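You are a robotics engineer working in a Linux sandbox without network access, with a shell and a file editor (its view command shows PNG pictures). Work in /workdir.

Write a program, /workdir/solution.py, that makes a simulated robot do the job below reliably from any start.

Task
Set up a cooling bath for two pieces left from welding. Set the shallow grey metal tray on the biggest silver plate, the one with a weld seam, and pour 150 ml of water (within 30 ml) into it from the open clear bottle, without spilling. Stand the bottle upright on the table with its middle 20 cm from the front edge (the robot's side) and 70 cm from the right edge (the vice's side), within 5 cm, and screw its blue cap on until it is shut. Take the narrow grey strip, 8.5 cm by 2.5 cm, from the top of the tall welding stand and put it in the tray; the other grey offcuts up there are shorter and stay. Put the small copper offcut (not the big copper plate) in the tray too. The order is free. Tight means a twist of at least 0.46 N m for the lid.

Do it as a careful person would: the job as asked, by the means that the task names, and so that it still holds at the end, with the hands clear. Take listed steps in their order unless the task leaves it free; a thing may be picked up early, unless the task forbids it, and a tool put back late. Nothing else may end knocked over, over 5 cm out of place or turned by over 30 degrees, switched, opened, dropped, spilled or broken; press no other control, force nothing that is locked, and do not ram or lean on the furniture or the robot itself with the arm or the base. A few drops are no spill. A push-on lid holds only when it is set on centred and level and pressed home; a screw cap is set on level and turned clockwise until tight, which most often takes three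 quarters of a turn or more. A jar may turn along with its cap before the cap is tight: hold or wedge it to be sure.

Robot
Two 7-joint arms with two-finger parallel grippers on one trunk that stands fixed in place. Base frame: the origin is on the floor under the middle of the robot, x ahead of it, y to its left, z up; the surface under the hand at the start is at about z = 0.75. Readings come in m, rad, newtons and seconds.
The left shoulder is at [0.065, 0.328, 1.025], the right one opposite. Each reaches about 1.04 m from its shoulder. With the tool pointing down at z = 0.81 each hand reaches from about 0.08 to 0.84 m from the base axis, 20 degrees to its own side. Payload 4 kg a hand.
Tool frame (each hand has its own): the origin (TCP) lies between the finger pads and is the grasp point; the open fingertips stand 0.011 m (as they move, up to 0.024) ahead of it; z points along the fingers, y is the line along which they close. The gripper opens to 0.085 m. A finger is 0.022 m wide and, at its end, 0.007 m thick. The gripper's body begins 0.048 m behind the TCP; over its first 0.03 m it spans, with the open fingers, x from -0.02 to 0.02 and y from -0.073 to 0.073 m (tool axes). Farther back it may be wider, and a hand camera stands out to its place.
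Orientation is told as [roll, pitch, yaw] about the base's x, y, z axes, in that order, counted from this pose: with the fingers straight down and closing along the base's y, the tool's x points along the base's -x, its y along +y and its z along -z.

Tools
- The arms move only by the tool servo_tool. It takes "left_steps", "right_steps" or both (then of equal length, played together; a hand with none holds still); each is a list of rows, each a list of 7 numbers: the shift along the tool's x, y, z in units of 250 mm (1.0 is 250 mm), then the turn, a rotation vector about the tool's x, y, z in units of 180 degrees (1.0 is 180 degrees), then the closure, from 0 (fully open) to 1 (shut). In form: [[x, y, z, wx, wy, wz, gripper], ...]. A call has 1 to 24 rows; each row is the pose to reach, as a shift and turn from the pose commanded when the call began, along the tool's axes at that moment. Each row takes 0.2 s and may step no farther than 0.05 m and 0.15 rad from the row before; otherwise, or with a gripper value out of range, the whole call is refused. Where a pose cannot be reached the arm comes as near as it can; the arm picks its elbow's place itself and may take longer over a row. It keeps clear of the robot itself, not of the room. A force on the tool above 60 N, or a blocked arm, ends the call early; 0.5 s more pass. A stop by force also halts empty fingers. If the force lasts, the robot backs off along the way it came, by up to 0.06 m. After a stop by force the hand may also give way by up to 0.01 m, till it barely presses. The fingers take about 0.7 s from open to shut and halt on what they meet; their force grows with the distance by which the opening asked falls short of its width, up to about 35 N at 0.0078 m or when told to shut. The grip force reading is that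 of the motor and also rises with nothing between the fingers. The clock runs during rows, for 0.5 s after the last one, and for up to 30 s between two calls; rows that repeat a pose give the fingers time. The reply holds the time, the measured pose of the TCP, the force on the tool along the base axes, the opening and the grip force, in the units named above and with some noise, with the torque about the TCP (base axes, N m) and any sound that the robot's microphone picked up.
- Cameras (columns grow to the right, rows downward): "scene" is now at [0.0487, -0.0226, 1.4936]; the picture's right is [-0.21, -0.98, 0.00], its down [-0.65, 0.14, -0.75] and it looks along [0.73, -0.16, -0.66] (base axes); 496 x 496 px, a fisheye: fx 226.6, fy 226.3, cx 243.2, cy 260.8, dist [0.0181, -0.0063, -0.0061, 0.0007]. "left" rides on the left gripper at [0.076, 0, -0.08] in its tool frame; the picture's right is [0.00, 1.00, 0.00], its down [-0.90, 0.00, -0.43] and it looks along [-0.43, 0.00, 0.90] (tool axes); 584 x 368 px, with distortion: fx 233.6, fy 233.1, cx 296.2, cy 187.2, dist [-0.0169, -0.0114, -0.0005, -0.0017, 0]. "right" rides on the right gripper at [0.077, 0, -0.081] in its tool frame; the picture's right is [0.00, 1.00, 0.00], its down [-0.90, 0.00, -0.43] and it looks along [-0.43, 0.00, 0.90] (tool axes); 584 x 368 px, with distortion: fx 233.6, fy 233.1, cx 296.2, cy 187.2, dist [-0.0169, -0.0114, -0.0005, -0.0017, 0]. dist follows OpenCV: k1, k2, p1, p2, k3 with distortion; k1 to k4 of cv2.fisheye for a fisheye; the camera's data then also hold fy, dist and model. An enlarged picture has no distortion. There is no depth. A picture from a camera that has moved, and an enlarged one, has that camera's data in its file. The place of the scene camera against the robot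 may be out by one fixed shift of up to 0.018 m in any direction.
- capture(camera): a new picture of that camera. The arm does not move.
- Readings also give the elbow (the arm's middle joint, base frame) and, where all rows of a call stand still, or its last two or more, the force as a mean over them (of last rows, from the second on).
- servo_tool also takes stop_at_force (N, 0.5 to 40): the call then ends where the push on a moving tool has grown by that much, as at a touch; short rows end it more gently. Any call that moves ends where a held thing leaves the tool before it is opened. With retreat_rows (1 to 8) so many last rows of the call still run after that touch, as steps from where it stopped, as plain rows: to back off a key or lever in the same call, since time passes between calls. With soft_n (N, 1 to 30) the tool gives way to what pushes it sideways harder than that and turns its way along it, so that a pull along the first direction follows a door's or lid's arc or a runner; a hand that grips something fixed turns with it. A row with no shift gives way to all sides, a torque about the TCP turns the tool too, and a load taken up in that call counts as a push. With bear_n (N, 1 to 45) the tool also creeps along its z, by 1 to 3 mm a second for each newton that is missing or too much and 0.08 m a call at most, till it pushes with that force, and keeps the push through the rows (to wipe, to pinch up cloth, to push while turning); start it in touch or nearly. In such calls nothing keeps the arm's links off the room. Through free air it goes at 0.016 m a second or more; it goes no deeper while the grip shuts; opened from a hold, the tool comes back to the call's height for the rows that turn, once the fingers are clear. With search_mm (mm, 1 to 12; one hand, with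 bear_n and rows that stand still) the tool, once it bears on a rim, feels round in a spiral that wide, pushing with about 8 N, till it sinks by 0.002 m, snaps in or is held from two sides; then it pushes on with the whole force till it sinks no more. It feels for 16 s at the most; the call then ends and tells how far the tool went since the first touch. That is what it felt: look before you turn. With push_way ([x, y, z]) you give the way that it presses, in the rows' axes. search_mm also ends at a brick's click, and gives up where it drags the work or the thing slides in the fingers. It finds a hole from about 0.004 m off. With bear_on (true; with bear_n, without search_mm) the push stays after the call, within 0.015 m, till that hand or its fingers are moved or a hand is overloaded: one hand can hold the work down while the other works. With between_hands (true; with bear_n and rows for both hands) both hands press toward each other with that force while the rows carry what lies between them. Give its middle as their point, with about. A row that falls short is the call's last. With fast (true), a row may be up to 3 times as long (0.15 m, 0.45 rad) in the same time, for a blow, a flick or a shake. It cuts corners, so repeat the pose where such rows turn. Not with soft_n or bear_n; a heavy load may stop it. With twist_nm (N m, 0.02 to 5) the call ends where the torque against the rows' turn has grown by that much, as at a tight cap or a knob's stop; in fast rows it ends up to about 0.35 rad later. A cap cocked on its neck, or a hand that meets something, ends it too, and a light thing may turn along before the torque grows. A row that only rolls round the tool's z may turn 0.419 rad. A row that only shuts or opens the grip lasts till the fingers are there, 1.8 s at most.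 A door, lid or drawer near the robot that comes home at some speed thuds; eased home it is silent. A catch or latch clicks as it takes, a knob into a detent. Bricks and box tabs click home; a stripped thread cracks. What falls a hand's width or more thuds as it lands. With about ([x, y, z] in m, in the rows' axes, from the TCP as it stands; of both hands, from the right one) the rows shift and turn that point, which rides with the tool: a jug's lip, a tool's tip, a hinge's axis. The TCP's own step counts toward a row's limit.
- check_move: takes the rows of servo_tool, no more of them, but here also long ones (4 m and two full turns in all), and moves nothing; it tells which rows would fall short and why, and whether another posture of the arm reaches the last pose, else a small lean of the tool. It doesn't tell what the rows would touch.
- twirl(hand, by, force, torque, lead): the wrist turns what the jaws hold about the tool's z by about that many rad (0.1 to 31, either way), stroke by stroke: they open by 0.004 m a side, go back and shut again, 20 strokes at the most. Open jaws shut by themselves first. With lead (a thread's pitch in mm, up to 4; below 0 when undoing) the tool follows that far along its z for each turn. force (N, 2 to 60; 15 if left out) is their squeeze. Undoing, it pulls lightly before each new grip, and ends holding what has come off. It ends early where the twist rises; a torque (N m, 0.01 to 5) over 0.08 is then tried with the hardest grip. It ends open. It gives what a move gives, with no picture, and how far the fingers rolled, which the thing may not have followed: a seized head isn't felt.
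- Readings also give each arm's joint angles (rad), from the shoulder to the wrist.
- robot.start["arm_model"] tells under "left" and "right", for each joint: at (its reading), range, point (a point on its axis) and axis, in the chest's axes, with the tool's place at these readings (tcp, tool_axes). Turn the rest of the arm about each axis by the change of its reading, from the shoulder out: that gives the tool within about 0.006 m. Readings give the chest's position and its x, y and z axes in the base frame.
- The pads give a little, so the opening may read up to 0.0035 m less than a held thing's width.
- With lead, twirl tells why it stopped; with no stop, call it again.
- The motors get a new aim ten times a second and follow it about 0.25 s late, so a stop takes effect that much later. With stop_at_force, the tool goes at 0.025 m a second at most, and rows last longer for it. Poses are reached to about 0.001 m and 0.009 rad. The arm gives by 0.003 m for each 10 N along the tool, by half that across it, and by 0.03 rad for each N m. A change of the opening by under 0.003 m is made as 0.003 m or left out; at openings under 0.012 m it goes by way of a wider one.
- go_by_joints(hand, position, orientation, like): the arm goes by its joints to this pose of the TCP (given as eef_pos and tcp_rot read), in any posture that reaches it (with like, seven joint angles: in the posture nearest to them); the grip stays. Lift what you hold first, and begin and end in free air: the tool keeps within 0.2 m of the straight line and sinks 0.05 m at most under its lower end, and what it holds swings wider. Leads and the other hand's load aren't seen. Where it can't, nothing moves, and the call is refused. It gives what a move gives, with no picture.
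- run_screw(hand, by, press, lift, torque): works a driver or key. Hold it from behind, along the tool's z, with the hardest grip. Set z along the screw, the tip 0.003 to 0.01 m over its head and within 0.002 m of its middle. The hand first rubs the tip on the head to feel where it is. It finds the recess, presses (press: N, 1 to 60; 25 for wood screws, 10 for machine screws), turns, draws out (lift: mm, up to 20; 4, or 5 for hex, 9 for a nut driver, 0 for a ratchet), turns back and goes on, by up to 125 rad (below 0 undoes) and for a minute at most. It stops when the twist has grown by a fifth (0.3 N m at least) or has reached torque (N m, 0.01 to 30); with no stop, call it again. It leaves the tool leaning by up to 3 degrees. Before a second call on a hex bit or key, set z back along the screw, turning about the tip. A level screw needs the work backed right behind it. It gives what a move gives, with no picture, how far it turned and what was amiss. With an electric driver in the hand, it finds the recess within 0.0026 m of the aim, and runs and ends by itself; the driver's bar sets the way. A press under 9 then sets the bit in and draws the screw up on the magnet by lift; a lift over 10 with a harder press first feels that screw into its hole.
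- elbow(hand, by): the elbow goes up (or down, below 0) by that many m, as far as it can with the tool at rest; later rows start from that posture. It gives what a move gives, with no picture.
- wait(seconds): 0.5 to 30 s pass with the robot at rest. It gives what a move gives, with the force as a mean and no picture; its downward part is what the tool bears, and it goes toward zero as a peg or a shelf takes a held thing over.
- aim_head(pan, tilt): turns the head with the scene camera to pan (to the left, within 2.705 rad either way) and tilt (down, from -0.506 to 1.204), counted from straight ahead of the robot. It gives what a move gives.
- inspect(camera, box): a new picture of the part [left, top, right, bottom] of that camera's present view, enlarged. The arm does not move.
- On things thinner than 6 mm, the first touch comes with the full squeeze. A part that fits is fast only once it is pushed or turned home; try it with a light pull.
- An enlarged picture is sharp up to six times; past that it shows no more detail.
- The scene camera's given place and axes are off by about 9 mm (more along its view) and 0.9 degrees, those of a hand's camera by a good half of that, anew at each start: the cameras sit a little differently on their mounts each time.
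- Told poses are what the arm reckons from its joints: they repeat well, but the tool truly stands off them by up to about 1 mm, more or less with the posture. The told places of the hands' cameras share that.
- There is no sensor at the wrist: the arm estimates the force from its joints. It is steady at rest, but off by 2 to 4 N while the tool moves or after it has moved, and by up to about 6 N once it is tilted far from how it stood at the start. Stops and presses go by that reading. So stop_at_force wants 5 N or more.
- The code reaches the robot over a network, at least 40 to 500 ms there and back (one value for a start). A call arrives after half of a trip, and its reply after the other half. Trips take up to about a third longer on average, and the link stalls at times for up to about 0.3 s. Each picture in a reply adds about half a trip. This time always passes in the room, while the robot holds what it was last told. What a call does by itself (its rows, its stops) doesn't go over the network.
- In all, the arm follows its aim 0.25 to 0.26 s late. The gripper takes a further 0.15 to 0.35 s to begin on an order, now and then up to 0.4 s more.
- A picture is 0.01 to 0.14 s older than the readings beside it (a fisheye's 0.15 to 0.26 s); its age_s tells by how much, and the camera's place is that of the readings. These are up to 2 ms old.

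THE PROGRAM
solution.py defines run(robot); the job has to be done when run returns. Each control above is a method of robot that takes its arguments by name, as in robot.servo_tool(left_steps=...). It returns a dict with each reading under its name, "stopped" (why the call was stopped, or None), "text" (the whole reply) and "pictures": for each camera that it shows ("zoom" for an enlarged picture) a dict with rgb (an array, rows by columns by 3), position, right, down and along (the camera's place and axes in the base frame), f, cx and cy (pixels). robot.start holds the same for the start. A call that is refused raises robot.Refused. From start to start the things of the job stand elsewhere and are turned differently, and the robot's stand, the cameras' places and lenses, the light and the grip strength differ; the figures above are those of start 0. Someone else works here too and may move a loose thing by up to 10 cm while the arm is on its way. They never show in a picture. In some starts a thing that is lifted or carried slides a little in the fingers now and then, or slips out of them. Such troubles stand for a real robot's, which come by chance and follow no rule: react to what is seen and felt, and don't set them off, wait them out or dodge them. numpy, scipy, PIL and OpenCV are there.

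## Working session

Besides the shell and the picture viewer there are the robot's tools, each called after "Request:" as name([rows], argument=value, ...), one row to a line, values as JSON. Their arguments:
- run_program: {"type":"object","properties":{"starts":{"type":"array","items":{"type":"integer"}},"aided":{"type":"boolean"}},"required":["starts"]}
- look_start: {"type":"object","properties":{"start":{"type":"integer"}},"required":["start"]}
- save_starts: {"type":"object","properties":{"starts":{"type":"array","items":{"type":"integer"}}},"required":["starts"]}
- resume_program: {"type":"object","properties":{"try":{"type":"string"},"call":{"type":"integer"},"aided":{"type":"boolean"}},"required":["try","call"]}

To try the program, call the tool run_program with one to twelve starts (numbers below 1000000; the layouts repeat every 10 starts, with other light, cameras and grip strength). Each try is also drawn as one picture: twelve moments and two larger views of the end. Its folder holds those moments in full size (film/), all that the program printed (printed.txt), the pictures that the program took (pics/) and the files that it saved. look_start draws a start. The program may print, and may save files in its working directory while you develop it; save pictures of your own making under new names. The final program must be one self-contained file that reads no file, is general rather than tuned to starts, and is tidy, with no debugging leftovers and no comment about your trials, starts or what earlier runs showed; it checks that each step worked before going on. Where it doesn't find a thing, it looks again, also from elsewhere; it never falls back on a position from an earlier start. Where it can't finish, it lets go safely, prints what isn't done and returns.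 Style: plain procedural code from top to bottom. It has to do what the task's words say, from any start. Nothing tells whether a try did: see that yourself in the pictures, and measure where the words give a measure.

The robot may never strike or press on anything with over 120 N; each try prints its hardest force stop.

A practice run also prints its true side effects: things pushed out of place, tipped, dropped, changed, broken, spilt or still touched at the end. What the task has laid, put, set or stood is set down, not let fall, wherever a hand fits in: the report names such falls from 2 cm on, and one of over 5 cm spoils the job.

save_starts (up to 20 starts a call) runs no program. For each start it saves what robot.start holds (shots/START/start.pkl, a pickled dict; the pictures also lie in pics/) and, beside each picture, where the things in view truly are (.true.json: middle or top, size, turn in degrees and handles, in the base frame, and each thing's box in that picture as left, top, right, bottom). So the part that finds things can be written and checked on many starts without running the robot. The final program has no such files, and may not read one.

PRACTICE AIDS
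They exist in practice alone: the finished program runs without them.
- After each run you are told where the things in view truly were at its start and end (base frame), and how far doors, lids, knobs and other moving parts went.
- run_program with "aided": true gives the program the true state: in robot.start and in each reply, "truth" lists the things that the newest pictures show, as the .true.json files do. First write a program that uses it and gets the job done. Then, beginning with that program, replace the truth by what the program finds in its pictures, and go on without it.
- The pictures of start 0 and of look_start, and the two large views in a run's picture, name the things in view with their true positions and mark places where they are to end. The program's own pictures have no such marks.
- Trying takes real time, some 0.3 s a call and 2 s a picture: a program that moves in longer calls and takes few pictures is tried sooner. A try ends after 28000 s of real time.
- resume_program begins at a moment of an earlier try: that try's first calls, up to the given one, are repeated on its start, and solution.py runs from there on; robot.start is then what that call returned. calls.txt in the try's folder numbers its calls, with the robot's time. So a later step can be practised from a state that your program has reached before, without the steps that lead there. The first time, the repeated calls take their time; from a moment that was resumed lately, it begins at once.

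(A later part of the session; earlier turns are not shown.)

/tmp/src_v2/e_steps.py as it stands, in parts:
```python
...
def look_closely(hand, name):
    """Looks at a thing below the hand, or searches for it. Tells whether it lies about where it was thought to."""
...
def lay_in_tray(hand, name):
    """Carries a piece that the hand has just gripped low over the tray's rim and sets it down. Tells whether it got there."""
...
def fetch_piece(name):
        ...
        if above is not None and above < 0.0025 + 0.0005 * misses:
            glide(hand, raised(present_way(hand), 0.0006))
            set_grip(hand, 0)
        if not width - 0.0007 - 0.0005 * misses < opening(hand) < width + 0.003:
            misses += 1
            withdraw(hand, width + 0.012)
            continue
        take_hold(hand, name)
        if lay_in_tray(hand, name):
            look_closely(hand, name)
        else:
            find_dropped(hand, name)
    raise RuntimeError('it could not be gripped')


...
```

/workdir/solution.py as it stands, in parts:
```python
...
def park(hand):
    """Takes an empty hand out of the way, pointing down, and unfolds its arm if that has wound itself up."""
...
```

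```bash
cd /workdir; sed -n 421,900p src/e_steps*
```

```text
        if tray_on_plate():
            park(hand)
            moved_meanwhile('plate')
    raise RuntimeError('it could not be gripped and carried')


# ---------------------------------------------------------------- holding the bottle

def grip_height():
    """How far the bottle's foot is below the point between the left hand's pads."""
    return RING_HEIGHT - state['neck'][2]


def grip_frame():
    """The point between the left hand's pads, and the axes ahead, left and up that ride with that hand."""
    position, axes = pose('left')
    axes = axes @ tool_axes(np.array([0, 0, 0, 0, GRIP_LEAN])).T
    return position + 0.002 * axes[:, 0], axes


def held_bottle():
    """The foot and the axis of the bottle in the left hand. Its body stays between the pads when its neck swings."""
    pivot, axes = grip_frame()
    return pivot + axes @ np.r_[state['neck at first'][0], state['neck'][1], -grip_height()], axes[:, 2]


def bottle_way(place, yaw):
    """The way at which the left hand, coming from the side, has the bottle upright at the place."""
    return np.r_[place[:3] + grip_height() * UP - (0.002 + state['neck at first'][0]) * heading(yaw), yaw, GRIP_LEAN]


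def drawn_back(way, by):
    return way - np.r_[by * heading(way[3]), 0, 0]


def side_heading(place):
    """The heading from which the left hand best gets at a bottle that stands at the place, or None."""
    best, best_merit = None, -np.inf
    for yaw in range(-145, -30, 5):
        way = np.r_[place[:3] + CAPPING_GRIP * UP, yaw, GRIP_LEAN]
        back = drawn_back(way, 0.085)
        ways = spaced([raised(back, 0.2), back, way], 0.02, 10)
        gap = clearance('left', ways, hand_balls(FULL_OPENING), ('bottle', 'arm')).min()
        merit = min(gap, 0.04) - 0.0002 * abs(yaw + 95)
        if gap > 0 and merit > best_merit:
            best, best_merit = float(yaw), merit
    return best


def watch_bottle():
    """Tells from the ring on its neck how the bottle has slid between the fingers.

    The fingers keep the bottle centred, so a ring that seems to have moved sideways
    has one end misread, and its distance is not trusted.
    """
    if not still_holds('left', 2 * BOTTLE_RADIUS):
        let_go('left', FULL_OPENING)
        raise RuntimeError('the bottle slipped out of the hand')
    pivot, axes = grip_frame()
    ring, fit = fit_round('ring', [look('left')], pivot + axes @ state['neck'], axes, (0.012, 0.004, 0.028))
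    if fit > LEAST_FIT['ring'] and not state['capped']:
        ahead, aside, up = (ring - pivot) @ axes
        state['neck aside'].append(aside if abs(aside) < 0.0025 else 0.0)
        centred = np.median(state['neck aside'])
        state['neck'] = np.array([ahead if abs(aside - centred) < 0.001 else state['neck'][0], centred, up])
    (foot, axis), balls = held_bottle(), thing_balls('bottle', np.zeros(4))
    state['load']['left'] = in_tool_frame(np.c_[foot + np.outer(balls[:, 2], axis), balls[:, 3]], *pose('left'))


def has_slid():
    """Whether the bottle has moved between the fingers since they shut on it."""
    return bool(np.any(np.abs(state['neck'] - state['neck at first']) > [0.004, 1, 0.003]))


def shut_on_bottle(yaw, height):
    """Brings the open left fingers round the standing bottle at this height and shuts them. Tells whether they hold it."""
    state['neck'] = state['neck at first'] = (RING_HEIGHT - height) * UP
    if glide('left', bottle_way(world['bottle'], yaw), step=0.004) or not 0.072 < set_grip('left', 0) < 0.083:
        set_grip('left', FULL_OPENING)
        return False
    take_hold('left', 'bottle')
    if height == POURING_GRIP:
        watch_bottle()
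    state['neck at first'] = state['neck']
    return True


def close_in(way):
    """Moves the open left hand up to the bottle step by step. Tells whether the bottle stayed where it was."""
    for back, step in ((0.065, 0.02), (0.045, 0.008), (0.025, 0.004)):
        if glide('left', drawn_back(way, back), step=step) or moved_meanwhile('bottle'):
            return False
    return True


def take_bottle(height):
    """Grips the standing bottle from the side with the left hand, this high over its foot."""
    locate('bottle')
    park('right')
    let_go('left', FULL_OPENING)
    state['neck'] = state['neck at first'] = (RING_HEIGHT - height) * UP
    for _ in range(8):
        turn_level()
        moved_meanwhile('bottle')
        yaw = side_heading(world['bottle'])
        if yaw is None:
            break
        travel('left', raised(drawn_back(bottle_way(world['bottle'], yaw), 0.085), 0.07))
        neck = world['bottle'][:3] + RING_HEIGHT * UP
        spot = find('bottle', [zoom('scene', neck, 0.15)], near=world['bottle'])
        if spot is None:
            spot = find('bottle', [look('left'), zoom('left', neck, 0.035)], near=world['bottle'])
        if spot is None:
            search('bottle')
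        elif not note('bottle', spot):
            way = bottle_way(spot, yaw)
            if close_in(way) and shut_on_bottle(yaw, height):
                return
            glide('left', drawn_back(way, 0.085), step=0.01)
    raise RuntimeError('the bottle could not be gripped')


def move_bottle(place, yaw):
    """Carries the upright bottle to above the place, low over the table and in short legs, watching it in the hand."""
    for _ in range(30):
        lift_elbow('left', 0.02)
        here, goal = present_way('left'), raised(bottle_way(place, yaw), CARRY_GAP)
        if goal[2] - here[2] > 0.004:
            glide('left', np.r_[here[:2], goal[2], here[3], goal[4]], step=0.006, ease=2)
        elif np.linalg.norm((here - goal)[:3]) > 0.005 or abs(here[3] - yaw) > 2:
            ways = loaded_route('left', goal, [TABLE, goal[2] + 0.035], ('bottle', 'plate'))
            glide('left', *spaced([here, *ways], 0.012, 5.0)[:12], step=0.012, turn=5.0, ease=3)
        else:
            return
        watch_bottle()
    raise RuntimeError('the bottle could not be carried')


def stand_bottle(place):
    """Stands the bottle that the left hand has at the place, and keeps hold of it."""
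    yaw = side_heading(place)
    move_bottle(place, yaw)
    way = bottle_way(place, yaw)
    if touch_down('left', way) is None and touch_down('left', raised(way, -0.015)) is None:
        raise RuntimeError('the bottle did not come to stand')
    world['bottle'] = np.r_[held_bottle()[0][:2], TABLE, 0]


def see_bottle_stand():
    """Looks from the head at the bottle that has just been let go. Tells whether it stands about where it was put."""
    spot = find('bottle', [zoom('scene', world['bottle'][:3] + RING_HEIGHT * UP, 0.15)], near=world['bottle'])
    return spot is not None and not note('bottle', spot)


def grip_anew(height):
    """Lets the bottle that the left hand has just stood settle upright, and grips it again at this height."""
    let_go('left', FULL_OPENING)
    call('wait', seconds=1.0)
    if not see_bottle_stand() or not shut_on_bottle(present_way('left')[3], height):
        leave_bottle()
        take_bottle(height)


def leave_bottle():
    let_go('left', FULL_OPENING)
    glide('left', drawn_back(present_way('left'), 0.075), step=0.008, ease=2)
    park('left')


def free_place(goal, room, from_cap=0.0):
    """The place nearest to the goal where the left hand can stand the bottle with this room round it, this far from the cap."""
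    for place in sorted(level_sheet(goal, (0.16, 0.3), 0.01).reshape(-1, 3), key=lambda place: apart(place, goal)):
        if room_at(place, ('bottle',)) > BOTTLE_RADIUS + room and (not from_cap or apart(place, world['cap']) > from_cap):
            if side_heading(place) is not None:
                return place
    raise RuntimeError('there is no room for the bottle')


def make_room(plan, *arguments):
    """Stands the bottle at the roomiest place with which the function plan finds a way. Tells whether there is one."""
    stands = world.pop('bottle')
    places = [place for place in level_sheet(on_table(0.2, 0.85), (0.12, 0.3), 0.04).reshape(-1, 3) if room_at(place) > 0.07]
    tried, chosen = [stands], None
    for place in sorted(places, key=room_at, reverse=True) if plan(*arguments) else []:
        if chosen is None and min(apart(place, other) for other in tried) > 0.07 and side_heading(place) is not None:
            tried.append(place)
            world['bottle'] = np.r_[place, 0]
            chosen = place if plan(*arguments) else None
    world['bottle'] = stands
    if chosen is not None:
        take_bottle(POURING_GRIP)
        stand_bottle(chosen)
        leave_bottle()
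    return chosen is not None


# ---------------------------------------------------------------- pouring

def pouring_place(yaw, tilt):
    """The place under the grip at which the bottle, tipped to the hand's left, ends with its mouth over the tray."""
    reach = BOTTLE_HEIGHT - grip_height() + 0.02 + 0.04 * max(1 - tilt / 55, 0)
    return np.r_[(world['tray'][:3] - reach * heading(yaw + 90))[:2], TABLE]


def pouring_heading():
    """The left hand's heading for pouring, and None if there is no room."""
    best, best_merit = None, -np.inf
    for yaw in range(-130, -35, 5):
        ways = np.array([raised(bottle_way(pouring_place(yaw, tilt), yaw), CARRY_GAP) for tilt in (0, 20)])
        gap = clearance('left', ways[0], loaded_balls('left'), ('bottle', 'plate', 'arm'))[0]
        gap = min(gap, clearance('left', ways[1], loaded_balls('left'), ('bottle', 'plate', 'arm', 'tray'))[0])
        merit = min(gap, 0.03) - 0.0002 * abs(yaw + 80)
        if gap > 0 and merit > best_merit:
            best, best_merit = float(yaw), merit
    return best


def tipped(yaw, tilt):
    """The left hand's position and axes that tip the bottle by this angle towards the tray."""
    way, angle = bottle_way(pouring_place(yaw, tilt), yaw), np.radians(tilt)
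    height = max(CARRY_GAP + grip_height() * np.cos(angle) + BOTTLE_RADIUS * np.sin(angle), 0.11)
    return np.r_[way[:2], TABLE + height], Rotation.from_rotvec(-angle * heading(yaw)).as_matrix() @ tool_axes(way)


def tip_bottle(end, rate):
    """Tips the bottle from its present tilt to another by rate degrees a row, after easing onto the planned path."""
    yaw, axis = state['pouring heading'], held_bottle()[1]
    start = np.degrees(np.arctan2(axis @ heading(yaw + 90), axis[2]))
    (here, _), (planned, axes) = pose('left'), tipped(yaw, start)
    easing = np.linspace(here, planned, 1 + int(np.linalg.norm(planned - here) / 0.004))[1:]
    tilts = spaced([[0, 0, 0, start, 0], [0, 0, 0, end, 0]], 1, rate, ease=2)[:, 3]
    stopped = follow('left', [(position, axes) for position in easing] + [tipped(yaw, tilt) for tilt in tilts])
    if stopped:
        raise RuntimeError('tipping the bottle was stopped: ' + stopped)


def bring_bottle_to_tray():
    """Holds the bottle upright beside the tray, with a new grip if it has slid in the old one."""
    if state['held']['left'] != 'bottle':
        take_bottle(POURING_GRIP)
    regripped = False
    for _ in range(6):
        yaw = state['pouring heading'] = pouring_heading()
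        if yaw is None or not tray_on_plate():
            break
        move_bottle(pouring_place(yaw, 0), yaw)
        if has_slid() and not regripped:
            stand_bottle(free_place(pouring_place(yaw, 0), 0.015))
            grip_anew(POURING_GRIP)
            regripped = True
        elif not moved_meanwhile('tray'):
            return
    raise RuntimeError('there is no way to pour into the tray on the plate')


def read_level():
    """The water's height in the held bottle, or None: the one line on its far wall that stays level at several small tilts."""
    levels, lines = np.arange(0.03, 0.128, 0.0004), []
    for tilt in (0, 15, 30, 22, 8, 27):
        tip_bottle(tilt, 2.5)
        call('wait', seconds=2.0)
        watch_bottle()
        foot, axis = held_bottle()
        view = zoom('left', foot + 0.08 * axis + BOTTLE_BORE * heading(state['pouring heading']), 0.055)
        line = ndimage.maximum_filter1d(water_line(view, foot, axis, levels), 7)
        lines.append(np.log(ndimage.gaussian_filter1d(line, 2) + 0.001))
        score = np.exp(np.mean(lines[-3:], axis=0))
        if len(lines) >= 3 and score.max() > 0.42:
            return levels[score.argmax()]
    return None


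def water_level():
    """Brings the bottle to the tray and reads its level, anew if the bottle has slid meanwhile."""
    for tries in range(4):
        bring_bottle_to_tray()
        level = read_level()
        if level is not None and (tries >= 2 or not has_slid()):
            return level
        tip_bottle(0, 3.0)
    raise RuntimeError('the water in the bottle is not to be seen')


def pour():
    """Pours into the tray in stages, and reads from the level in the bottle how much has gone."""
    if not tray_on_plate():
        raise RuntimeError('the tray is not on the plate')
    kept = LEVEL_KEPT
    tilt = level = None
    for _ in range(6):
        before, level = level, water_level()
        full = state.setdefault('full level', level)
        poured = (full - level) * ML_PER_METRE
        if poured > WATER_ML - 16:
            tip_bottle(0, 3.0)
            return
        if tilt is not None:
            shown = level + (tilt - 90) * LEVEL_PER_DEGREE
            kept = shown - LEVEL_DRAINED if before - level > 0.003 else max(shown, kept + 0.003)
        aim = WATER_ML - 45 * (poured < 60)
        tilt = 90 + (kept - (full - aim / ML_PER_METRE)) / LEVEL_PER_DEGREE
        if not 75 < tilt < 100:
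            break
        tip_bottle(60, 3.0)
        watch_bottle()
        tip_bottle(tilt, 0.6)
        call('wait', seconds=7.0)
        tip_bottle(0, 3.0)
    raise RuntimeError('too little water came out')


# ---------------------------------------------------------------- the cap

def cap_way(spot, yaw):
    return pinch_way(spot[:3] + 0.003 * UP, yaw, 0, SIZE['cap'][0])


def cap_heading(*ignore):
    """The right hand's best heading for pinching the cap, or None."""
    best, best_merit = None, -np.inf
    for yaw in range(-120, 166, 15):
        gap = approach_gap('right', cap_way(world['cap'], yaw), 0.055, ('cap', 'plate', 'tools', *ignore))
        merit = min(gap, 0.025) - 0.0001 * abs(yaw - 30)
        if gap > 0 and merit > best_merit:
            best, best_merit = float(yaw), merit
    return best


def locate_neck():
    """The middle of the ring on the standing bottle, from two opposite sides, which also shows the hand camera's error."""
    ring, found = world['bottle'][:3] + RING_HEIGHT * UP, []
    for yaw in (140.0, -40.0):
        travel('right', viewpoint(cap_way(ring - SIZE['cap'][2] / 2 * UP, yaw)))
        view = zoom('right', ring, 0.045)
        place, fit = fit_round('ring', [view], ring)
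        if fit < LEAST_FIT['ring']:
            raise RuntimeError("the bottle's neck is not to be seen")
        found.append(place)
    state['mount fix']['right'][:3] -= (found[1] - found[0]) / 2 @ view['axes']
    return np.mean(found, axis=0)


def stand_for_capping(from_cap):
    """Stands the bottle as near to its place as leaves room at the cap, holds it low and returns its ring's middle."""
    if state['held']['left'] != 'bottle':
        take_bottle(POURING_GRIP)
    elif grip_height() < POURING_GRIP - 0.01:
        park('right')
        grip_anew(POURING_GRIP)
    stand_bottle(free_place(on_table(*BOTTLE_FROM_CORNER), 0.015, from_cap))
    grip_anew(CAPPING_GRIP)
    return locate_neck()


def fetch_cap(yaw):
    """Pinches the cap with the right hand and lifts it. Tells whether the hand has it."""
    width = SIZE['cap'][0]
    set_grip('right', 0.055)
    travel('right', viewpoint(cap_way(world['cap'], yaw)), ignore=('cap',))
    if not look_closely('right', 'cap'):
        return False
    way = cap_way(world['cap'], yaw)
    glide('right', raised(way, 0.025))
    if glide('right', way, step=0.005, stop_at_force=8) or not width - 0.003 < set_grip('right', 0) < width + 0.002:
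        withdraw('right', 0.055)
        return False
    take_hold('right', 'cap')
    glide('right', raised(way, 0.03), step=0.01, ease=2)
    return True


def seat_cap(ring):
    """Sets the cap that the right hand holds on the neck and starts it on the thread. Tells whether it got there."""
    width, way = SIZE['cap'][0], cap_way(np.r_[ring[:2], TABLE + CAP_SEAT], -10.0)
    if not carry('right', raised(way, 0.04), [way[2] + 0.04], width, ('cap', 'tools')):
        return False
    glide('right', raised(way, 0.022), step=0.008)
    above = touch_down('right', way)
    if not still_holds('right', width):
        return False
    if above is not None and above > 0.003:
        call('servo_tool', right_steps=[[0, 0, 0, 0, 0, 0, 1.0]] * 2, bear_n=8, search_mm=5)
        if pose('right')[0][2] > way[2] + 0.003:
            set_grip('right', width + 0.012)
            glide('right', way, step=0.004, stop_at_force=8)
            set_grip('right', 0)
    call('servo_tool', right_steps=[[0, 0, 0, 0, 0, 0, 1.0]] * 4, bear_n=6)
    call('servo_tool', right_steps=[[0, 0, 0, 0, 0, 0.04 * row, 1.0] for row in range(1, 7)], bear_n=6, twist_nm=CAP_TORQUE)
    return still_holds('right', width)


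def tighten_cap():
    """Turns the seated cap. Tells whether it ran down the thread and then became tight; if not, takes it off again."""
    rolled = 0.0
    for _ in range(2):
        reply = call('twirl', hand='right', by=10, force=25, torque=CAP_TORQUE, lead=3)
        rolled += reply['fingers rolled']
        if reply['stopped']:
            break
    if 'torque' in (reply['stopped'] or '') and rolled > 1.5:
        return True
    if 0 < rolled < 10:
        call('twirl', hand='right', by=-rolled - 3, force=25, lead=-3)
    set_grip('right', 0)
    glide('right', raised(present_way('right'), 0.04), step=0.005, stop_at_force=15)
    return False


def screw_cap_on():
    """Screws the cap on with the right hand while the left hand holds the standing bottle."""
    if state['capped']:
        return
    locate('cap')
    moved_meanwhile('cap')
    from_cap = 0.115
    ring = stand_for_capping(from_cap)
    for _ in range(6):
        if state['held']['right'] is None:
            if cap_heading('bottle', 'arm') is None:
                raise RuntimeError('there is no room for the hand at the cap')
            yaw = cap_heading()
            if yaw is None:
                from_cap = max(from_cap, apart(world['cap'], world['bottle'])) + 0.03
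                ring = stand_for_capping(from_cap)
                continue
            if not fetch_cap(yaw):
                continue
        if seat_cap(ring) and tighten_cap():
            state['capped'] = True
            del world['cap']
            withdraw('right', 0.06)
            park('right')
            return
        if not still_holds('right', SIZE['cap'][0]):
            find_dropped('right', 'cap')
    raise RuntimeError('it could not be set on the neck')


def place_bottle():
    """Leaves the bottle standing at its place."""
    goal = on_table(*BOTTLE_FROM_CORNER)
    for _ in range(3):
        locate('bottle')
        if apart(world['bottle'], goal) > 0.025:
            if state['held']['left'] != 'bottle':
                take_bottle(POURING_GRIP)
            stand_bottle(free_place(goal, 0.006))
        if state['held']['left']:
            leave_bottle()
        if not see_bottle_stand():
            search('bottle')
        if apart(world['bottle'], goal) < 0.045:
            return
    raise RuntimeError('there is no room at its place')


# ---------------------------------------------------------------- the job

def set_down_anywhere(hand):
    """Sets what the hand holds down on whatever is below it; the bottle goes upright to the nearest free place."""
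    name = state['held'][hand]
    if name == 'bottle':
        if abs(pose(hand)[1][2, 1]) > 0.05:
            tip_bottle(0, 3.0)
        if held_bottle()[0][2] > TABLE + 0.005:
            stand_bottle(free_place(np.r_[pose(hand)[0][:2], TABLE], 0.01))
        leave_bottle()
    else:
        here = present_way(hand)
        glide(hand, np.r_[here[:2], TABLE, here[3:]], step=0.005, stop_at_force=7)
        withdraw(hand, opening(hand) + 0.012)
        world.pop(name, None)


def let_go_safely():
    """Empties both hands and takes them clear, as far as that can be done."""
    for hand in ('right', 'left') if 'table' in world else ():
        try:
            if state['held'][hand]:
                set_down_anywhere(hand)
```

```bash
cd /workdir; sed -n 895,935p src/e_steps*; cat dev/build.sh; sed -n 1,60p dev/fake.py; ls dev
```

```text
def let_go_safely():
    """Empties both hands and takes them clear, as far as that can be done."""
    for hand in ('right', 'left') if 'table' in world else ():
        try:
            if state['held'][hand]:
                set_down_anywhere(hand)
            park(hand)
        except Exception as trouble:
            print('The %s hand could not be taken clear: %s.' % (hand, trouble))


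def work_through(*steps):
    """Goes through the steps, which skip what is done already, up to three times. Prints what stays undone."""
    for _ in range(3):
        undone = []
        for aim, step, *arguments in steps:
            try:
                step(*arguments)
            except Exception as trouble:
                undone.append('Not done: %s (%s).' % (aim, trouble))
                let_go_safely()
        if not undone:
            return True
    print('\n'.join(undone))
    return False


def run(robot):
    world.clear()
    state.clear()
    state.update({'robot': robot, 'now': dict(robot.start), 'closure': {hand: 0.0 for hand in HANDS},
                  'held': {hand: None for hand in HANDS}, 'load': {hand: np.zeros((0, 4)) for hand in HANDS},
                  'plain view': {}, 'mount fix': {camera: np.zeros(6) for camera in (*HANDS, 'scene')},
                  'neck aside': [], 'capped': False, 'tried': set()})
    if not work_through(('finding the table, the bottle, the tray and the plate, and so the whole job', survey)):
        return
    tray_step = ('setting the tray on the welded plate', move_tray)
    work_through(('putting the strip in the tray', fetch_piece, 'strip'),
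                 ('putting the copper offcut in the tray', fetch_piece, 'copper'), tray_step)
    work_through(tray_step, ('pouring the water', pour))
    work_through(('screwing the cap on', screw_cap_on), ('standing the bottle at its place', place_bottle))
#!/bin/sh
cd /workdir
case "$1" in
 log) cat src/*.py dev/shim.py > solution.py;;
 final) cat src/*.py > solution.py;;
esac
python -m py_compile solution.py
"""Kinematic stand-in for the robot: tests planning and control flow with true places."""
import sys, json, pickle, time, traceback, numpy as np
sys.path.insert(0, '/workdir/dev')
from scipy.spatial.transform import Rotation as Rot
from lg import program
NAMES = {'sample tray': 'tray', 'welded sample plate': 'plate', 'water bottle': 'bottle', 'run-off strip': 'strip', 'copper offcut': 'copper', 'lid': 'cap', 'welding table': 'table'}
def layout(n):
    T = {}
    for c in ('scene', 'left', 'right'):
        for t in json.load(open('/workdir/shots/%d/pics/000_%s.true.json' % (n, c)))['things']:
            if t['name'] in NAMES:
                T[NAMES[t['name']]] = np.array([*t['centre'][:2], t['centre'][2] - t['size'][2] / 2, t['yaw'] + (90 if t['size'][1] > t['size'][0] else 0)], float)
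    T['table'] = np.array([T['table'][0] - 1.493 / 2, T['table'][1] - 1.547 / 2, .75, 0])
    T.setdefault('cap', T['table'] + [.22, .58, 0, 0]); T.setdefault('strip', T['table'] + [.422, 1.197, .41, 0])
    return T
class Fake:
    class Refused(Exception): pass
    def __init__(s, g, n, T, verbose):
        s.g, s.T, s.v = g, T, verbose; s.start = pickle.load(open('/workdir/shots/%d/start.pkl' % n, 'rb')); s.t = 0; s.n = 0
        s.P = {h: np.array(s.start[h + '_eef_pos']) for h in g['HANDS']}
        s.R = {h: Rot.from_euler('xyz', s.start[h + '_tcp_rot']).as_matrix() @ g['FINGERS_DOWN'] for h in g['HANDS']}
        s.w = {h: .085 for h in g['HANDS']}; s.held = {h: None for h in g['HANDS']}; s.notes = []; s.level = s.full = .079 + .003 * n; s.events = {}; s.rows = {}
    def reply(s, stopped=None):
        r = {'stopped': stopped, 'text': '', 'clock': s.t, 'pictures': {}}; s.n += 1
        for h in s.P:
            r[h + '_eef_pos'] = s.P[h].copy(); r[h + '_tcp_rot'] = Rot.from_matrix(s.R[h] @ s.g['FINGERS_DOWN']).as_euler('xyz'); r[h + '_grip_width'] = s.w[h]
            r[h + '_force'] = [0, 0, 0]; r[h + '_joint angles'] = [0] * 7
            a = s.R[h]; way = np.r_[s.P[h], np.degrees(np.arctan2(a[0, 1], -a[1, 1])), np.degrees(np.arctan2(a[2, 0], -a[2, 2]))]
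            r[h + '_elbow'] = s.g['arm_joints'](h, way[None])[0][0]
        return r
    def floor(s, p, skip=()):
        z = 1.16 if p[2] > 1.15 and p[0] > s.T['table'][0] + .35 and 1.17 < p[1] - s.T['table'][1] < 1.345 else .75
        for n, top in (('plate', .006), ('tray', .003)):
            if n in skip: continue
            o = p[:3] - s.T[n][:3]; L, W, _ = s.g['SIZE'][n]
            if abs(o @ s.g['heading'](s.T[n][3])) < L / 2 and abs(o @ s.g['heading'](s.T[n][3] + 90)) < W / 2: z = max(z, s.T[n][2] + top)
        return z
    def yaw(s, h): return np.degrees(np.arctan2(s.R[h][0, 1], -s.R[h][1, 1]))
    def ride(s, h):
        for n, (o, y) in (s.held[h] or {}).items():
            s.T[n] = np.r_[s.P[h] + s.R[h] @ o, s.yaw(h) + y]
    def servo_tool(s, left_steps=None, right_steps=None, stop_at_force=None, **k):
        for h, rows in (('left', left_steps), ('right', right_steps)):
            if rows is None: continue
            assert 1 <= len(rows) <= 24
            P0, R0 = s.P[h].copy(), s.R[h].copy(); s.t += .7
            for r in rows:
                P, R = P0 + R0 @ np.array(r[:3]) * .25, R0 @ Rot.from_rotvec(np.array(r[3:6]) * np.pi).as_matrix()
                assert np.linalg.norm(P - s.P[h]) <= .05 and Rot.from_matrix(R.T @ s.R[h]).magnitude() <= .15, 'row too long'
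                if 'push_way' in k:
                    for m in ('strip', 'copper'):
                        if s.g['apart'](s.P[h], s.T[m]) < .06: s.T[m] = s.T[m] + np.r_[(P - s.P[h])[:2], 0, 0]
                s.P[h], s.R[h] = P, R; s.t += .2; s.ride(h); s.grip(h, .085 * (1 - r[6]))
                if s.held[h]:
                    n = next(iter(s.held[h])); s.rows[n] = s.rows.get(n, 0) + 1
                    if n == 'bottle':
                        tilt = np.degrees(np.arccos(np.clip((R @ s.axis)[2], -1, 1))); kept = .058 + (90 - tilt) * .0054
                        if kept < s.level:
                            s.level = kept; lip = s.T['bottle'][:3] + R @ s.axis * .218
                            if s.g['apart'](lip, s.T['tray']) > .045: s.notes.append('spill')
arms.py
base.py
build.sh
cam.py
e1.py
ev.sh
fake.py
fake_extra.py
fallen.py
kin.py
lg.py
mont.py
p2.py
p3.py
p4.py
proto.py
replay.py
shim.py
slides.py
test_cap.py
test_drop.py
test_pieces.py
test_pinch.py
test_place.py
test_repick.py
test_spill.py
vconfirm.py
vend.py
vfind.py
vlevel.py
vmap.py
vml.py
vml2.py
voff.py
vring.py
vrun.py
vstand.py
vt.py
```

```bash
cd /workdir; cat src/c_camera.py; sed -n 1,200p src/d_find.py
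```

```text
# ---------------------------------------------------------------- pictures

def as_view(camera, picture):
    """A picture with its camera's data and with the balls that may hide things in it."""
    view = {key: picture[key] for key in ('rgb', 'f', 'cx', 'cy', 'fy', 'dist', 'model') if key in picture}
    axes = np.column_stack([picture['right'], picture['down'], picture['along']])
    view.update(camera=camera, position=np.array(picture['position']), axes=Rotation.from_matrix(axes).as_matrix(),
                robot=np.vstack([robot_balls(hand) for hand in HANDS]))
    if 'dist' in view:
        state['plain view'][camera] = (view, pose(camera) if camera in HANDS else None)
    return view


def look(camera):
    return as_view(camera, call('capture', camera=camera)['pictures'][camera])


def zoom(camera, point, radius):
    """An enlarged view of what lies within radius of the point."""
    view, then = state['plain view'][camera]
    if camera in HANDS:
        position, axes = pose(camera)
        turn = axes @ then[1].T
        view = dict(view, position=position + turn @ (view['position'] - then[0]), axes=turn @ view['axes'])
    size = np.array(view['rgb'].shape[1::-1])
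    rim = project(view, point[:3] + radius * np.vstack([np.eye(3), -np.eye(3)]))
    low, high = np.clip(rim.min(0), 0, size), np.clip(rim.max(0), 0, size)
    half = size / 2 * np.clip(((high - low) / size).max(), 1 / 6, 1)
    middle = np.clip((low + high) / 2, half, size - half)
    box = [int(round(v)) for v in (*(middle - half), *(middle + half))]
    return as_view(camera, call('inspect', camera=camera, box=box)['pictures']['zoom'])


def true_camera(view, fix=None):
    """The camera's place and axes with the correction for its mount."""
    fix = state['mount fix'][view['camera']] if fix is None else fix
    return view['position'] + view['axes'] @ fix[:3], view['axes'] @ Rotation.from_rotvec(fix[3:]).as_matrix()


def through_lens(view, x, y):
    """Where directions (x, y, 1) in the camera's axes land in the picture."""
    if view.get('model') == 'fisheye':
        k, r = view['dist'], np.hypot(x, y) + 1e-12
        t = np.arctan(r)
        scale = t * (1 + k[0] * t ** 2 + k[1] * t ** 4 + k[2] * t ** 6 + k[3] * t ** 8) / r
        x, y = x * scale, y * scale
    elif 'dist' in view:
        k, r2 = view['dist'], np.minimum(x * x + y * y, 3.0)
        scale = 1 + k[0] * r2 + k[1] * r2 ** 2 + k[4] * r2 ** 3
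        x, y = (x * scale + 2 * k[2] * x * y + k[3] * (r2 + 2 * x * x),
                y * scale + 2 * k[3] * x * y + k[2] * (r2 + 2 * y * y))
    return np.stack([view['f'] * x + view['cx'], view.get('fy', view['f']) * y + view['cy']], -1)


def project(view, points, fix=None):
    position, axes = true_camera(view, fix)
    local = (points - position) @ axes
    depth = np.maximum(local[..., 2], 0.05 * np.linalg.norm(local, axis=-1))
    return through_lens(view, local[..., 0] / depth, local[..., 1] / depth)


def onto_level(view, pixels, z):
    """The points at height z that the pixels show."""
    xy = (pixels - [view['cx'], view['cy']]) / view['f']
    for _ in range(25):
        xy = xy + (pixels - through_lens(view, xy[..., 0], xy[..., 1])) / view['f']
    position, axes = true_camera(view)
    rays = np.concatenate([xy, np.ones_like(xy[..., :1])], -1) @ axes.T
    return position + rays * (z - position[2]) / np.minimum(rays[..., 2:], -1e-6)


def sample(view, points):
    """The colours that a sheet of points has in the view, and which of them lie in the picture."""
    pixels = project(view, points).astype(np.float32)
    image = view['rgb'].astype(np.float32)
    shrink = np.median(np.linalg.norm(np.diff(pixels[::8], axis=1), axis=-1))
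    if shrink > 1.3:
        image = cv2.GaussianBlur(image, (0, 0), min(0.4 * shrink, 4.0))
    inside = np.all((pixels > 2) & (pixels < np.array(image.shape[1::-1]) - 3), axis=-1)
    return cv2.remap(image, pixels, None, cv2.INTER_CUBIC, borderMode=cv2.BORDER_REPLICATE), inside


def hidden(view, points, balls):
    """Which of the points lie behind one of the balls."""
    position = true_camera(view)[0]
    rays = points - position
    length = np.linalg.norm(rays, axis=-1, keepdims=True)
    offsets = balls[:, :3] - position
    keep = np.linalg.norm(offsets, axis=1) > balls[:, 3] + 0.015
    offsets, radii = offsets[keep], balls[keep, 3]
    along = (rays / length) @ offsets.T
    miss = np.sum(offsets ** 2, axis=1) - along ** 2
    return np.any((miss < radii ** 2) & (along > 0) & (along < length), axis=-1)


def level_sheet(middle, half, step, yaw=0.0):
    """A level grid of points round the middle; columns run along the heading yaw."""
    u, v = (np.arange(-round(h / step), round(h / step) + 1) * step for h in half)
    return middle[:3] + u[None, :, None] * heading(yaw) + v[:, None, None] * heading(yaw + 90)


def from_above(view, sheet, covers=()):
    """The view's colours on a level sheet, and where neither the robot nor the balls of the covers hide it."""
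    image, inside = sample(view, sheet)
    covered = hidden(view, sheet[::4, ::4], np.vstack([view['robot'], *covers])).astype(np.uint8)
    covered = cv2.resize(cv2.dilate(covered, np.ones((2, 2), np.uint8)), inside.shape[::-1])
    return image, inside & (covered == 0)


# ---------------------------------------------------------------- the table and the cameras

def blurred(image, sigma):
    return cv2.GaussianBlur(image, (0, 0), sigma)


def brightness(image):
    return np.log(np.maximum(image.mean(-1), 0) + 8)


def peaks(score, spacing, least):
    """Rows and columns of the local maxima that reach the least score, best first."""
    found = np.argwhere((score == ndimage.maximum_filter(score, spacing)) & (score >= least))
    return found[np.argsort(-score[tuple(found.T)])]


def holes_in(view):
    """The pixels at which the view shows the table's dark round holes."""
    sheet = level_sheet(np.array([0.52, -0.2, TABLE]), (0.4, 0.84), 0.002)
    image, free = from_above(view, sheet)
    grey = blurred(brightness(image), 1.0)
    rim = np.zeros((17, 17), np.uint8)
    cv2.circle(rim, (8, 8), 7, 1)
    depth = cv2.erode(grey, rim) - blurred(grey, 1.5)
    rays = sheet - view['position']
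    detail = view['f'] * -rays[..., 2] / np.sum(rays ** 2, axis=-1)
    usable = cv2.erode((free & (detail > 280)).astype(np.uint8), np.ones((19, 19), np.uint8), borderValue=0)
    middles = []
    for row, column in peaks(depth * usable, 15, 0.3):
        patch = np.s_[row - 7:row + 8, column - 7:column + 8]
        dark = np.clip(np.median(grey[patch]) - grey[patch] - 0.15, 0, 0.3)
        if 20 < dark.sum() / 0.3 < 110:
            middles.append(np.average(sheet[patch], axis=(0, 1), weights=dark))
    return project(view, np.reshape(middles, (-1, 3)))


def grid_phase(points, yaw):
    """Where a square grid of holes with this heading lies among the points, and how well it fits them."""
    waves = np.exp(2j * np.pi / HOLE_PITCH * points @ np.array([heading(yaw), heading(yaw + 90)]).T).mean(0)
    return np.angle(waves) * HOLE_PITCH / (2 * np.pi), np.abs(waves).sum()


def holes_at(cells, grid):
    """The holes at these cells of a grid that is given as [offset, offset, pitch, pitch, yaw]."""
    return TABLE * UP + (cells * grid[2:4] + grid[:2]) @ np.array([heading(grid[4]), heading(grid[4] + 90)])


def match_holes(view, pixels, grid, rough):
    """The grid's cells that the pixels show, and those pixels. A rough match allows for a shifted camera."""
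    found = onto_level(view, pixels, TABLE)
    along = found @ np.array([heading(grid[4]), heading(grid[4] + 90)]).T - grid[:2]
    if rough and len(found):
        along -= wrap(grid_phase(found, grid[4])[0] - grid[:2], HOLE_PITCH)
    cells = np.round(along / grid[2:4])
    good = np.linalg.norm(along - cells * grid[2:4], axis=1) < (0.018 if rough else 0.004)
    return cells[good], pixels[good]


def calibrate(views):
    """Corrects the cameras' mounts until all views agree on the grid of holes. Returns the holes and their heading."""
    pixels = [holes_in(view) for view in views]
    by_hands = np.vstack([onto_level(view, seen, TABLE) for view, seen in zip(views, pixels) if view['camera'] in HANDS])
    if len(by_hands) < 40:
        raise RuntimeError('the table is not to be seen')
    yaw = max(np.arange(-15, 15, 0.25), key=lambda angle: grid_phase(by_hands, angle)[1])
    spread = np.repeat([0.005, 0.008, 0.005, 0.008, 0.015, 0.015], 3)

    def misfit(unknowns):
        state['mount fix'].update(zip((*HANDS, 'scene'), unknowns[:18].reshape(3, 6)))
        errors = [(project(view, holes_at(cells, unknowns[18:])) - seen).ravel() * 500 / view['f']
                  for view, (cells, seen) in zip(views, matches)]
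        return np.concatenate([*errors, 0.7 * unknowns[:18] / spread])

    unknowns = np.r_[np.zeros(18), grid_phase(by_hands, yaw)[0], HOLE_PITCH, HOLE_PITCH, yaw]
    for rough in (True, False):
        matches = [match_holes(view, seen, unknowns[18:], rough) for view, seen in zip(views, pixels)]
        unknowns = least_squares(misfit, unknowns, loss='soft_l1', x_scale=np.r_[spread, 0.005, 0.005, 0.001, 0.001, 0.5]).x
    return holes_at(np.vstack([cells for cells, _ in matches]), unknowns[18:]), unknowns[22]


def table_corner(holes, yaw):
    """The spot of the table's front right corner, half a pitch beyond its first row and column of holes."""
    corner = np.array([0.0, 0.0, TABLE])
    for direction in (heading(yaw), heading(yaw + 90)):
        lines, counts = np.unique(np.round(holes @ direction, 4), return_counts=True)
        corner += (lines[counts >= 3].min() - HOLE_PITCH / 2) * direction
    return np.r_[corner, yaw]


# ---------------------------------------------------------------- finding flat things

def redness(image):
    return (image[..., 0] - image[..., 2]) / (np.maximum(image.sum(-1), 0) + 30)


def slopes_on(view, sheet, step, covers):
    """The view's gradients of brightness and redness on a sheet, together under 1 in length, and its free pixels."""
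    image, free = from_above(view, sheet, covers)
    middle = sheet[sheet.shape[0] // 2, sheet.shape[1] // 2]
    sigma = max(0.8, 0.5 * np.linalg.norm(middle - view['position']) / view['f'] / step)
    layers = [blurred(layer, sigma) for layer in (brightness(image), 4 * redness(image))]
    slopes = np.dstack([np.gradient(layer, axis=axis) for axis in (1, 0) for layer in layers]) * sigma
    return slopes / np.sqrt(np.sum(slopes ** 2, axis=-1, keepdims=True) + 0.02 ** 2), free


def edge_field(name, view, sheet, step):
    """Two gradients along x, the same two along y, and where they count.

    A tray's wall shows as a dark band between its rim and its foot. Its field holds the gradient
    of that band, paired with the direction away from the camera, which tells the gradient's sign.
    """
    covers = [thing_balls(other, world[other]) for other in ('bottle', 'tray')[:1 + (name == 'plate')] if other in world]
    if name == 'tray':
        away = sheet - true_camera(view)[0]
        away = away[..., :2] / -away[..., 2:]
        (rim, free), (foot, _) = (slopes_on(view, sheet - drop * UP, step, covers) for drop in (0.003, SIZE['tray'][2] + 0.004))
        slopes = (rim - foot) / 2
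        slopes[..., 1::2] = away
    else:
        slopes, free = slopes_on(view, sheet, step, covers)
    return np.dstack([slopes * free[..., None], free]).astype(np.float32)


def side_strengths(name, fields, turn, shape, lengths):
    """How well each pixel of the turned fields lies amid a straight edge: one along the rows, one along the columns."""
    cos, sin = np.float32(turn[:, 0])
    sums, weights = np.zeros((2, 2, *shape), np.float32)
    for field in fields:
        field = cv2.warpAffine(field, turn, shape[::-1], flags=cv2.INTER_LINEAR | cv2.WARP_INVERSE_MAP)
        by_x, by_y, free = field[..., :2], field[..., 2:4], field[..., 4]
        for side, (across, box) in enumerate(((cos * by_y - sin * by_x, (lengths[0], 1)), (cos * by_x + sin * by_y, (1, lengths[1])))):
            if name == 'tray':
                facing = np.clip(across[..., 1] / 0.2, -1, 1)
                sums[side] += np.maximum(cv2.blur(across[..., 0] * facing, box), 0)
                weights[side] += cv2.blur(np.abs(facing), box)
                continue
            mean = cv2.blur(across, box)
            if name == 'rim':
                sums[side] += np.maximum(np.roll(mean[..., 0], 1, side) - np.roll(mean[..., 0], -1, side), 0) / 2 + 0.15 * cv2.blur(free, box)
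            else:
                sums[side] += np.hypot(mean[..., 0], mean[..., 1])
            weights[side] += cv2.blur(free, box)
    return (sums + 0.03) / (weights + 0.1)


def match_outline(name, views, middle, reach, step, yaws):
    """The spots within reach of the middle at which the thing's outline fits the views, as rows [spot, score], best first."""
    length, width, height = SIZE[name]
    sheet = level_sheet(middle[:3] + height * UP, np.array(reach) + np.hypot(length, width) / 2, step)
    fields = [field for field in (edge_field(name, view, sheet, step) for view in views) if field[..., 4].mean() > 0.1]
    found = [np.r_[middle[:4], 0]]
    for yaw in yaws:
        axes = np.array([heading(yaw)[:2], heading(yaw + 90)[:2]])
        size = 2 * np.ceil((np.abs(axes) @ reach + np.array([length, width]) / 2) / step + 1).astype(int) + 1
        turn = np.c_[axes.T, (np.array(sheet.shape[1::-1]) - 1) / 2 - axes.T @ (size - 1) / 2]
        lengths = [int(0.45 * side / step) * 2 + 1 for side in (length, width)]
        score = np.ones(size[::-1], np.float32)
        for strength, shift in zip(side_strengths(name, fields, turn, tuple(size[::-1]), lengths),
                                   ([0, width / 2 / step], [length / 2 / step, 0])):
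            for sign in (-1, 1):
                score *= cv2.warpAffine(strength, np.c_[np.eye(2), sign * np.array(shift)], tuple(size))
        for row, column in peaks(score, 9, 0.2 ** 4)[:12]:
            offset = (np.array([column, row]) - (size - 1) / 2) * step @ axes
            if np.all(np.abs(offset) <= reach):
                found.append(np.r_[middle[:2] + offset, middle[2], yaw, score[row, column] ** 0.25])
    return np.array(sorted(found, key=lambda row: -row[4]))


def lies_over(place, name, margin=0.0):
    """Whether the place is over a flat thing, at least the margin inside its outline."""
    offset, (length, width, _) = place[:3] - world[name][:3], SIZE[name]
    return bool(abs(offset @ heading(world[name][3])) < length / 2 - margin
                and abs(offset @ heading(world[name][3] + 90)) < width / 2 - margin)


def on_stand(spot):
    return bool(spot[2] > TABLE + 0.1)


def over_part(place, part):
    """Whether the place is over one of the parts of the table that the hands keep out of."""
    offset, (fronts, sides, _) = place[:3] - on_table(0, 0), KEEP_OUT[part]
    yaw = world['table'][3]
    return bool(offset @ heading(yaw) > fronts[0] + 0.012 and sides[0] < offset @ heading(yaw + 90) < sides[1])


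def level_under(name, place):
    """The height of what a thing at this place lies on."""
    level = TABLE
    for below, rise in (('plate', SIZE['plate'][2]), ('tray', TRAY_WALL)):
        if below in world and name not in (below, 'plate') and lies_over(place, below):
            level = max(level, world[below][2] + rise)
    return level


def tint(name, views, spot):
    """How much redder a thing's middle is than each view as a whole."""
    sheet = level_sheet(spot[:3] + SIZE[name][2] * UP, np.array(SIZE[name][:2]) * 0.35, 0.002, spot[3])
```

```bash
cd /workdir; python - <<'E'
p='src/e_steps.py'; s=open(p).read()
old="""        if lay_in_tray(hand, name):
            look_closely(hand, name)
        else:
"""
new="""        if lay_in_tray(hand, name):
            look_closely(hand, name)
            park(hand)
        else:
"""
assert s.count(old)==1
open(p,'w').write(s.replace(old,new))
E
sh dev/build.sh final; cp solution.py /tmp/final_v3.py; diff /tmp/final_v2.py /tmp/final_v3.py; export OMP_NUM_THREADS=1; (timeout 550 python dev/fake.py > /tmp/f0.txt 2>&1 &  timeout 550 python dev/fake.py slip 0 30 > /tmp/f1.txt 2>&1 & timeout 550 python dev/fake.py shift 0 30 > /tmp/f2.txt 2>&1 & wait); tail -n 12 /tmp/f0.txt | cut -c1-200; echo; tail -n 32 /tmp/f1.txt | cut -c1-200; echo; tail -n 32 /tmp/f2.txt | cut -c1-200
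```

```text
1259a1260
>             park(hand)
('plain', 0, None) True 135 calls 363 s cpu 10 ml 142 off 0.000 search s,lay_in_t l s,lay_in_t l c,set_tray r,stand_bo [] []
('plain', 1, None) True 134 calls 365 s cpu 10 ml 141 off 0.000 search s,lay_in_t l s,lay_in_t l c,set_tray r,stand_bo [] []
('plain', 2, None) True 136 calls 372 s cpu 15 ml 142 off 0.000 search s,lay_in_t l s,lay_in_t l c,set_tray r,stand_bo [] []
('plain', 3, None) True 134 calls 366 s cpu 20 ml 141 off 0.000 search s,lay_in_t l s,lay_in_t r c,set_tray r,stand_bo [] []
('plain', 4, None) True 136 calls 372 s cpu 12 ml 142 off 0.000 search s,lay_in_t l s,lay_in_t r c,set_tray r,stand_bo [] []
('plain', 5, None) True 132 calls 363 s cpu 20 ml 141 off 0.000 search s,lay_in_t l s,lay_in_t l c,set_tray r,stand_bo [] []
('plain', 6, None) True 134 calls 367 s cpu 23 ml 142 off 0.000 search s,lay_in_t l s,lay_in_t l c,set_tray r,stand_bo [] []
('plain', 7, None) True 135 calls 367 s cpu 13 ml 141 off 0.000 search s,lay_in_t l s,lay_in_t l c,set_tray r,stand_bo [] []
('plain', 8, None) True 134 calls 369 s cpu 11 ml 142 off 0.000 search s,lay_in_t l s,lay_in_t r c,set_tray r,stand_bo [] []
('plain', 9, None) True 134 calls 367 s cpu 18 ml 141 off 0.000 search s,lay_in_t l s,lay_in_t l c,set_tray r,stand_bo [] []
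bad 0 of 10

bad 0 of 30

bad 0 of 30
```

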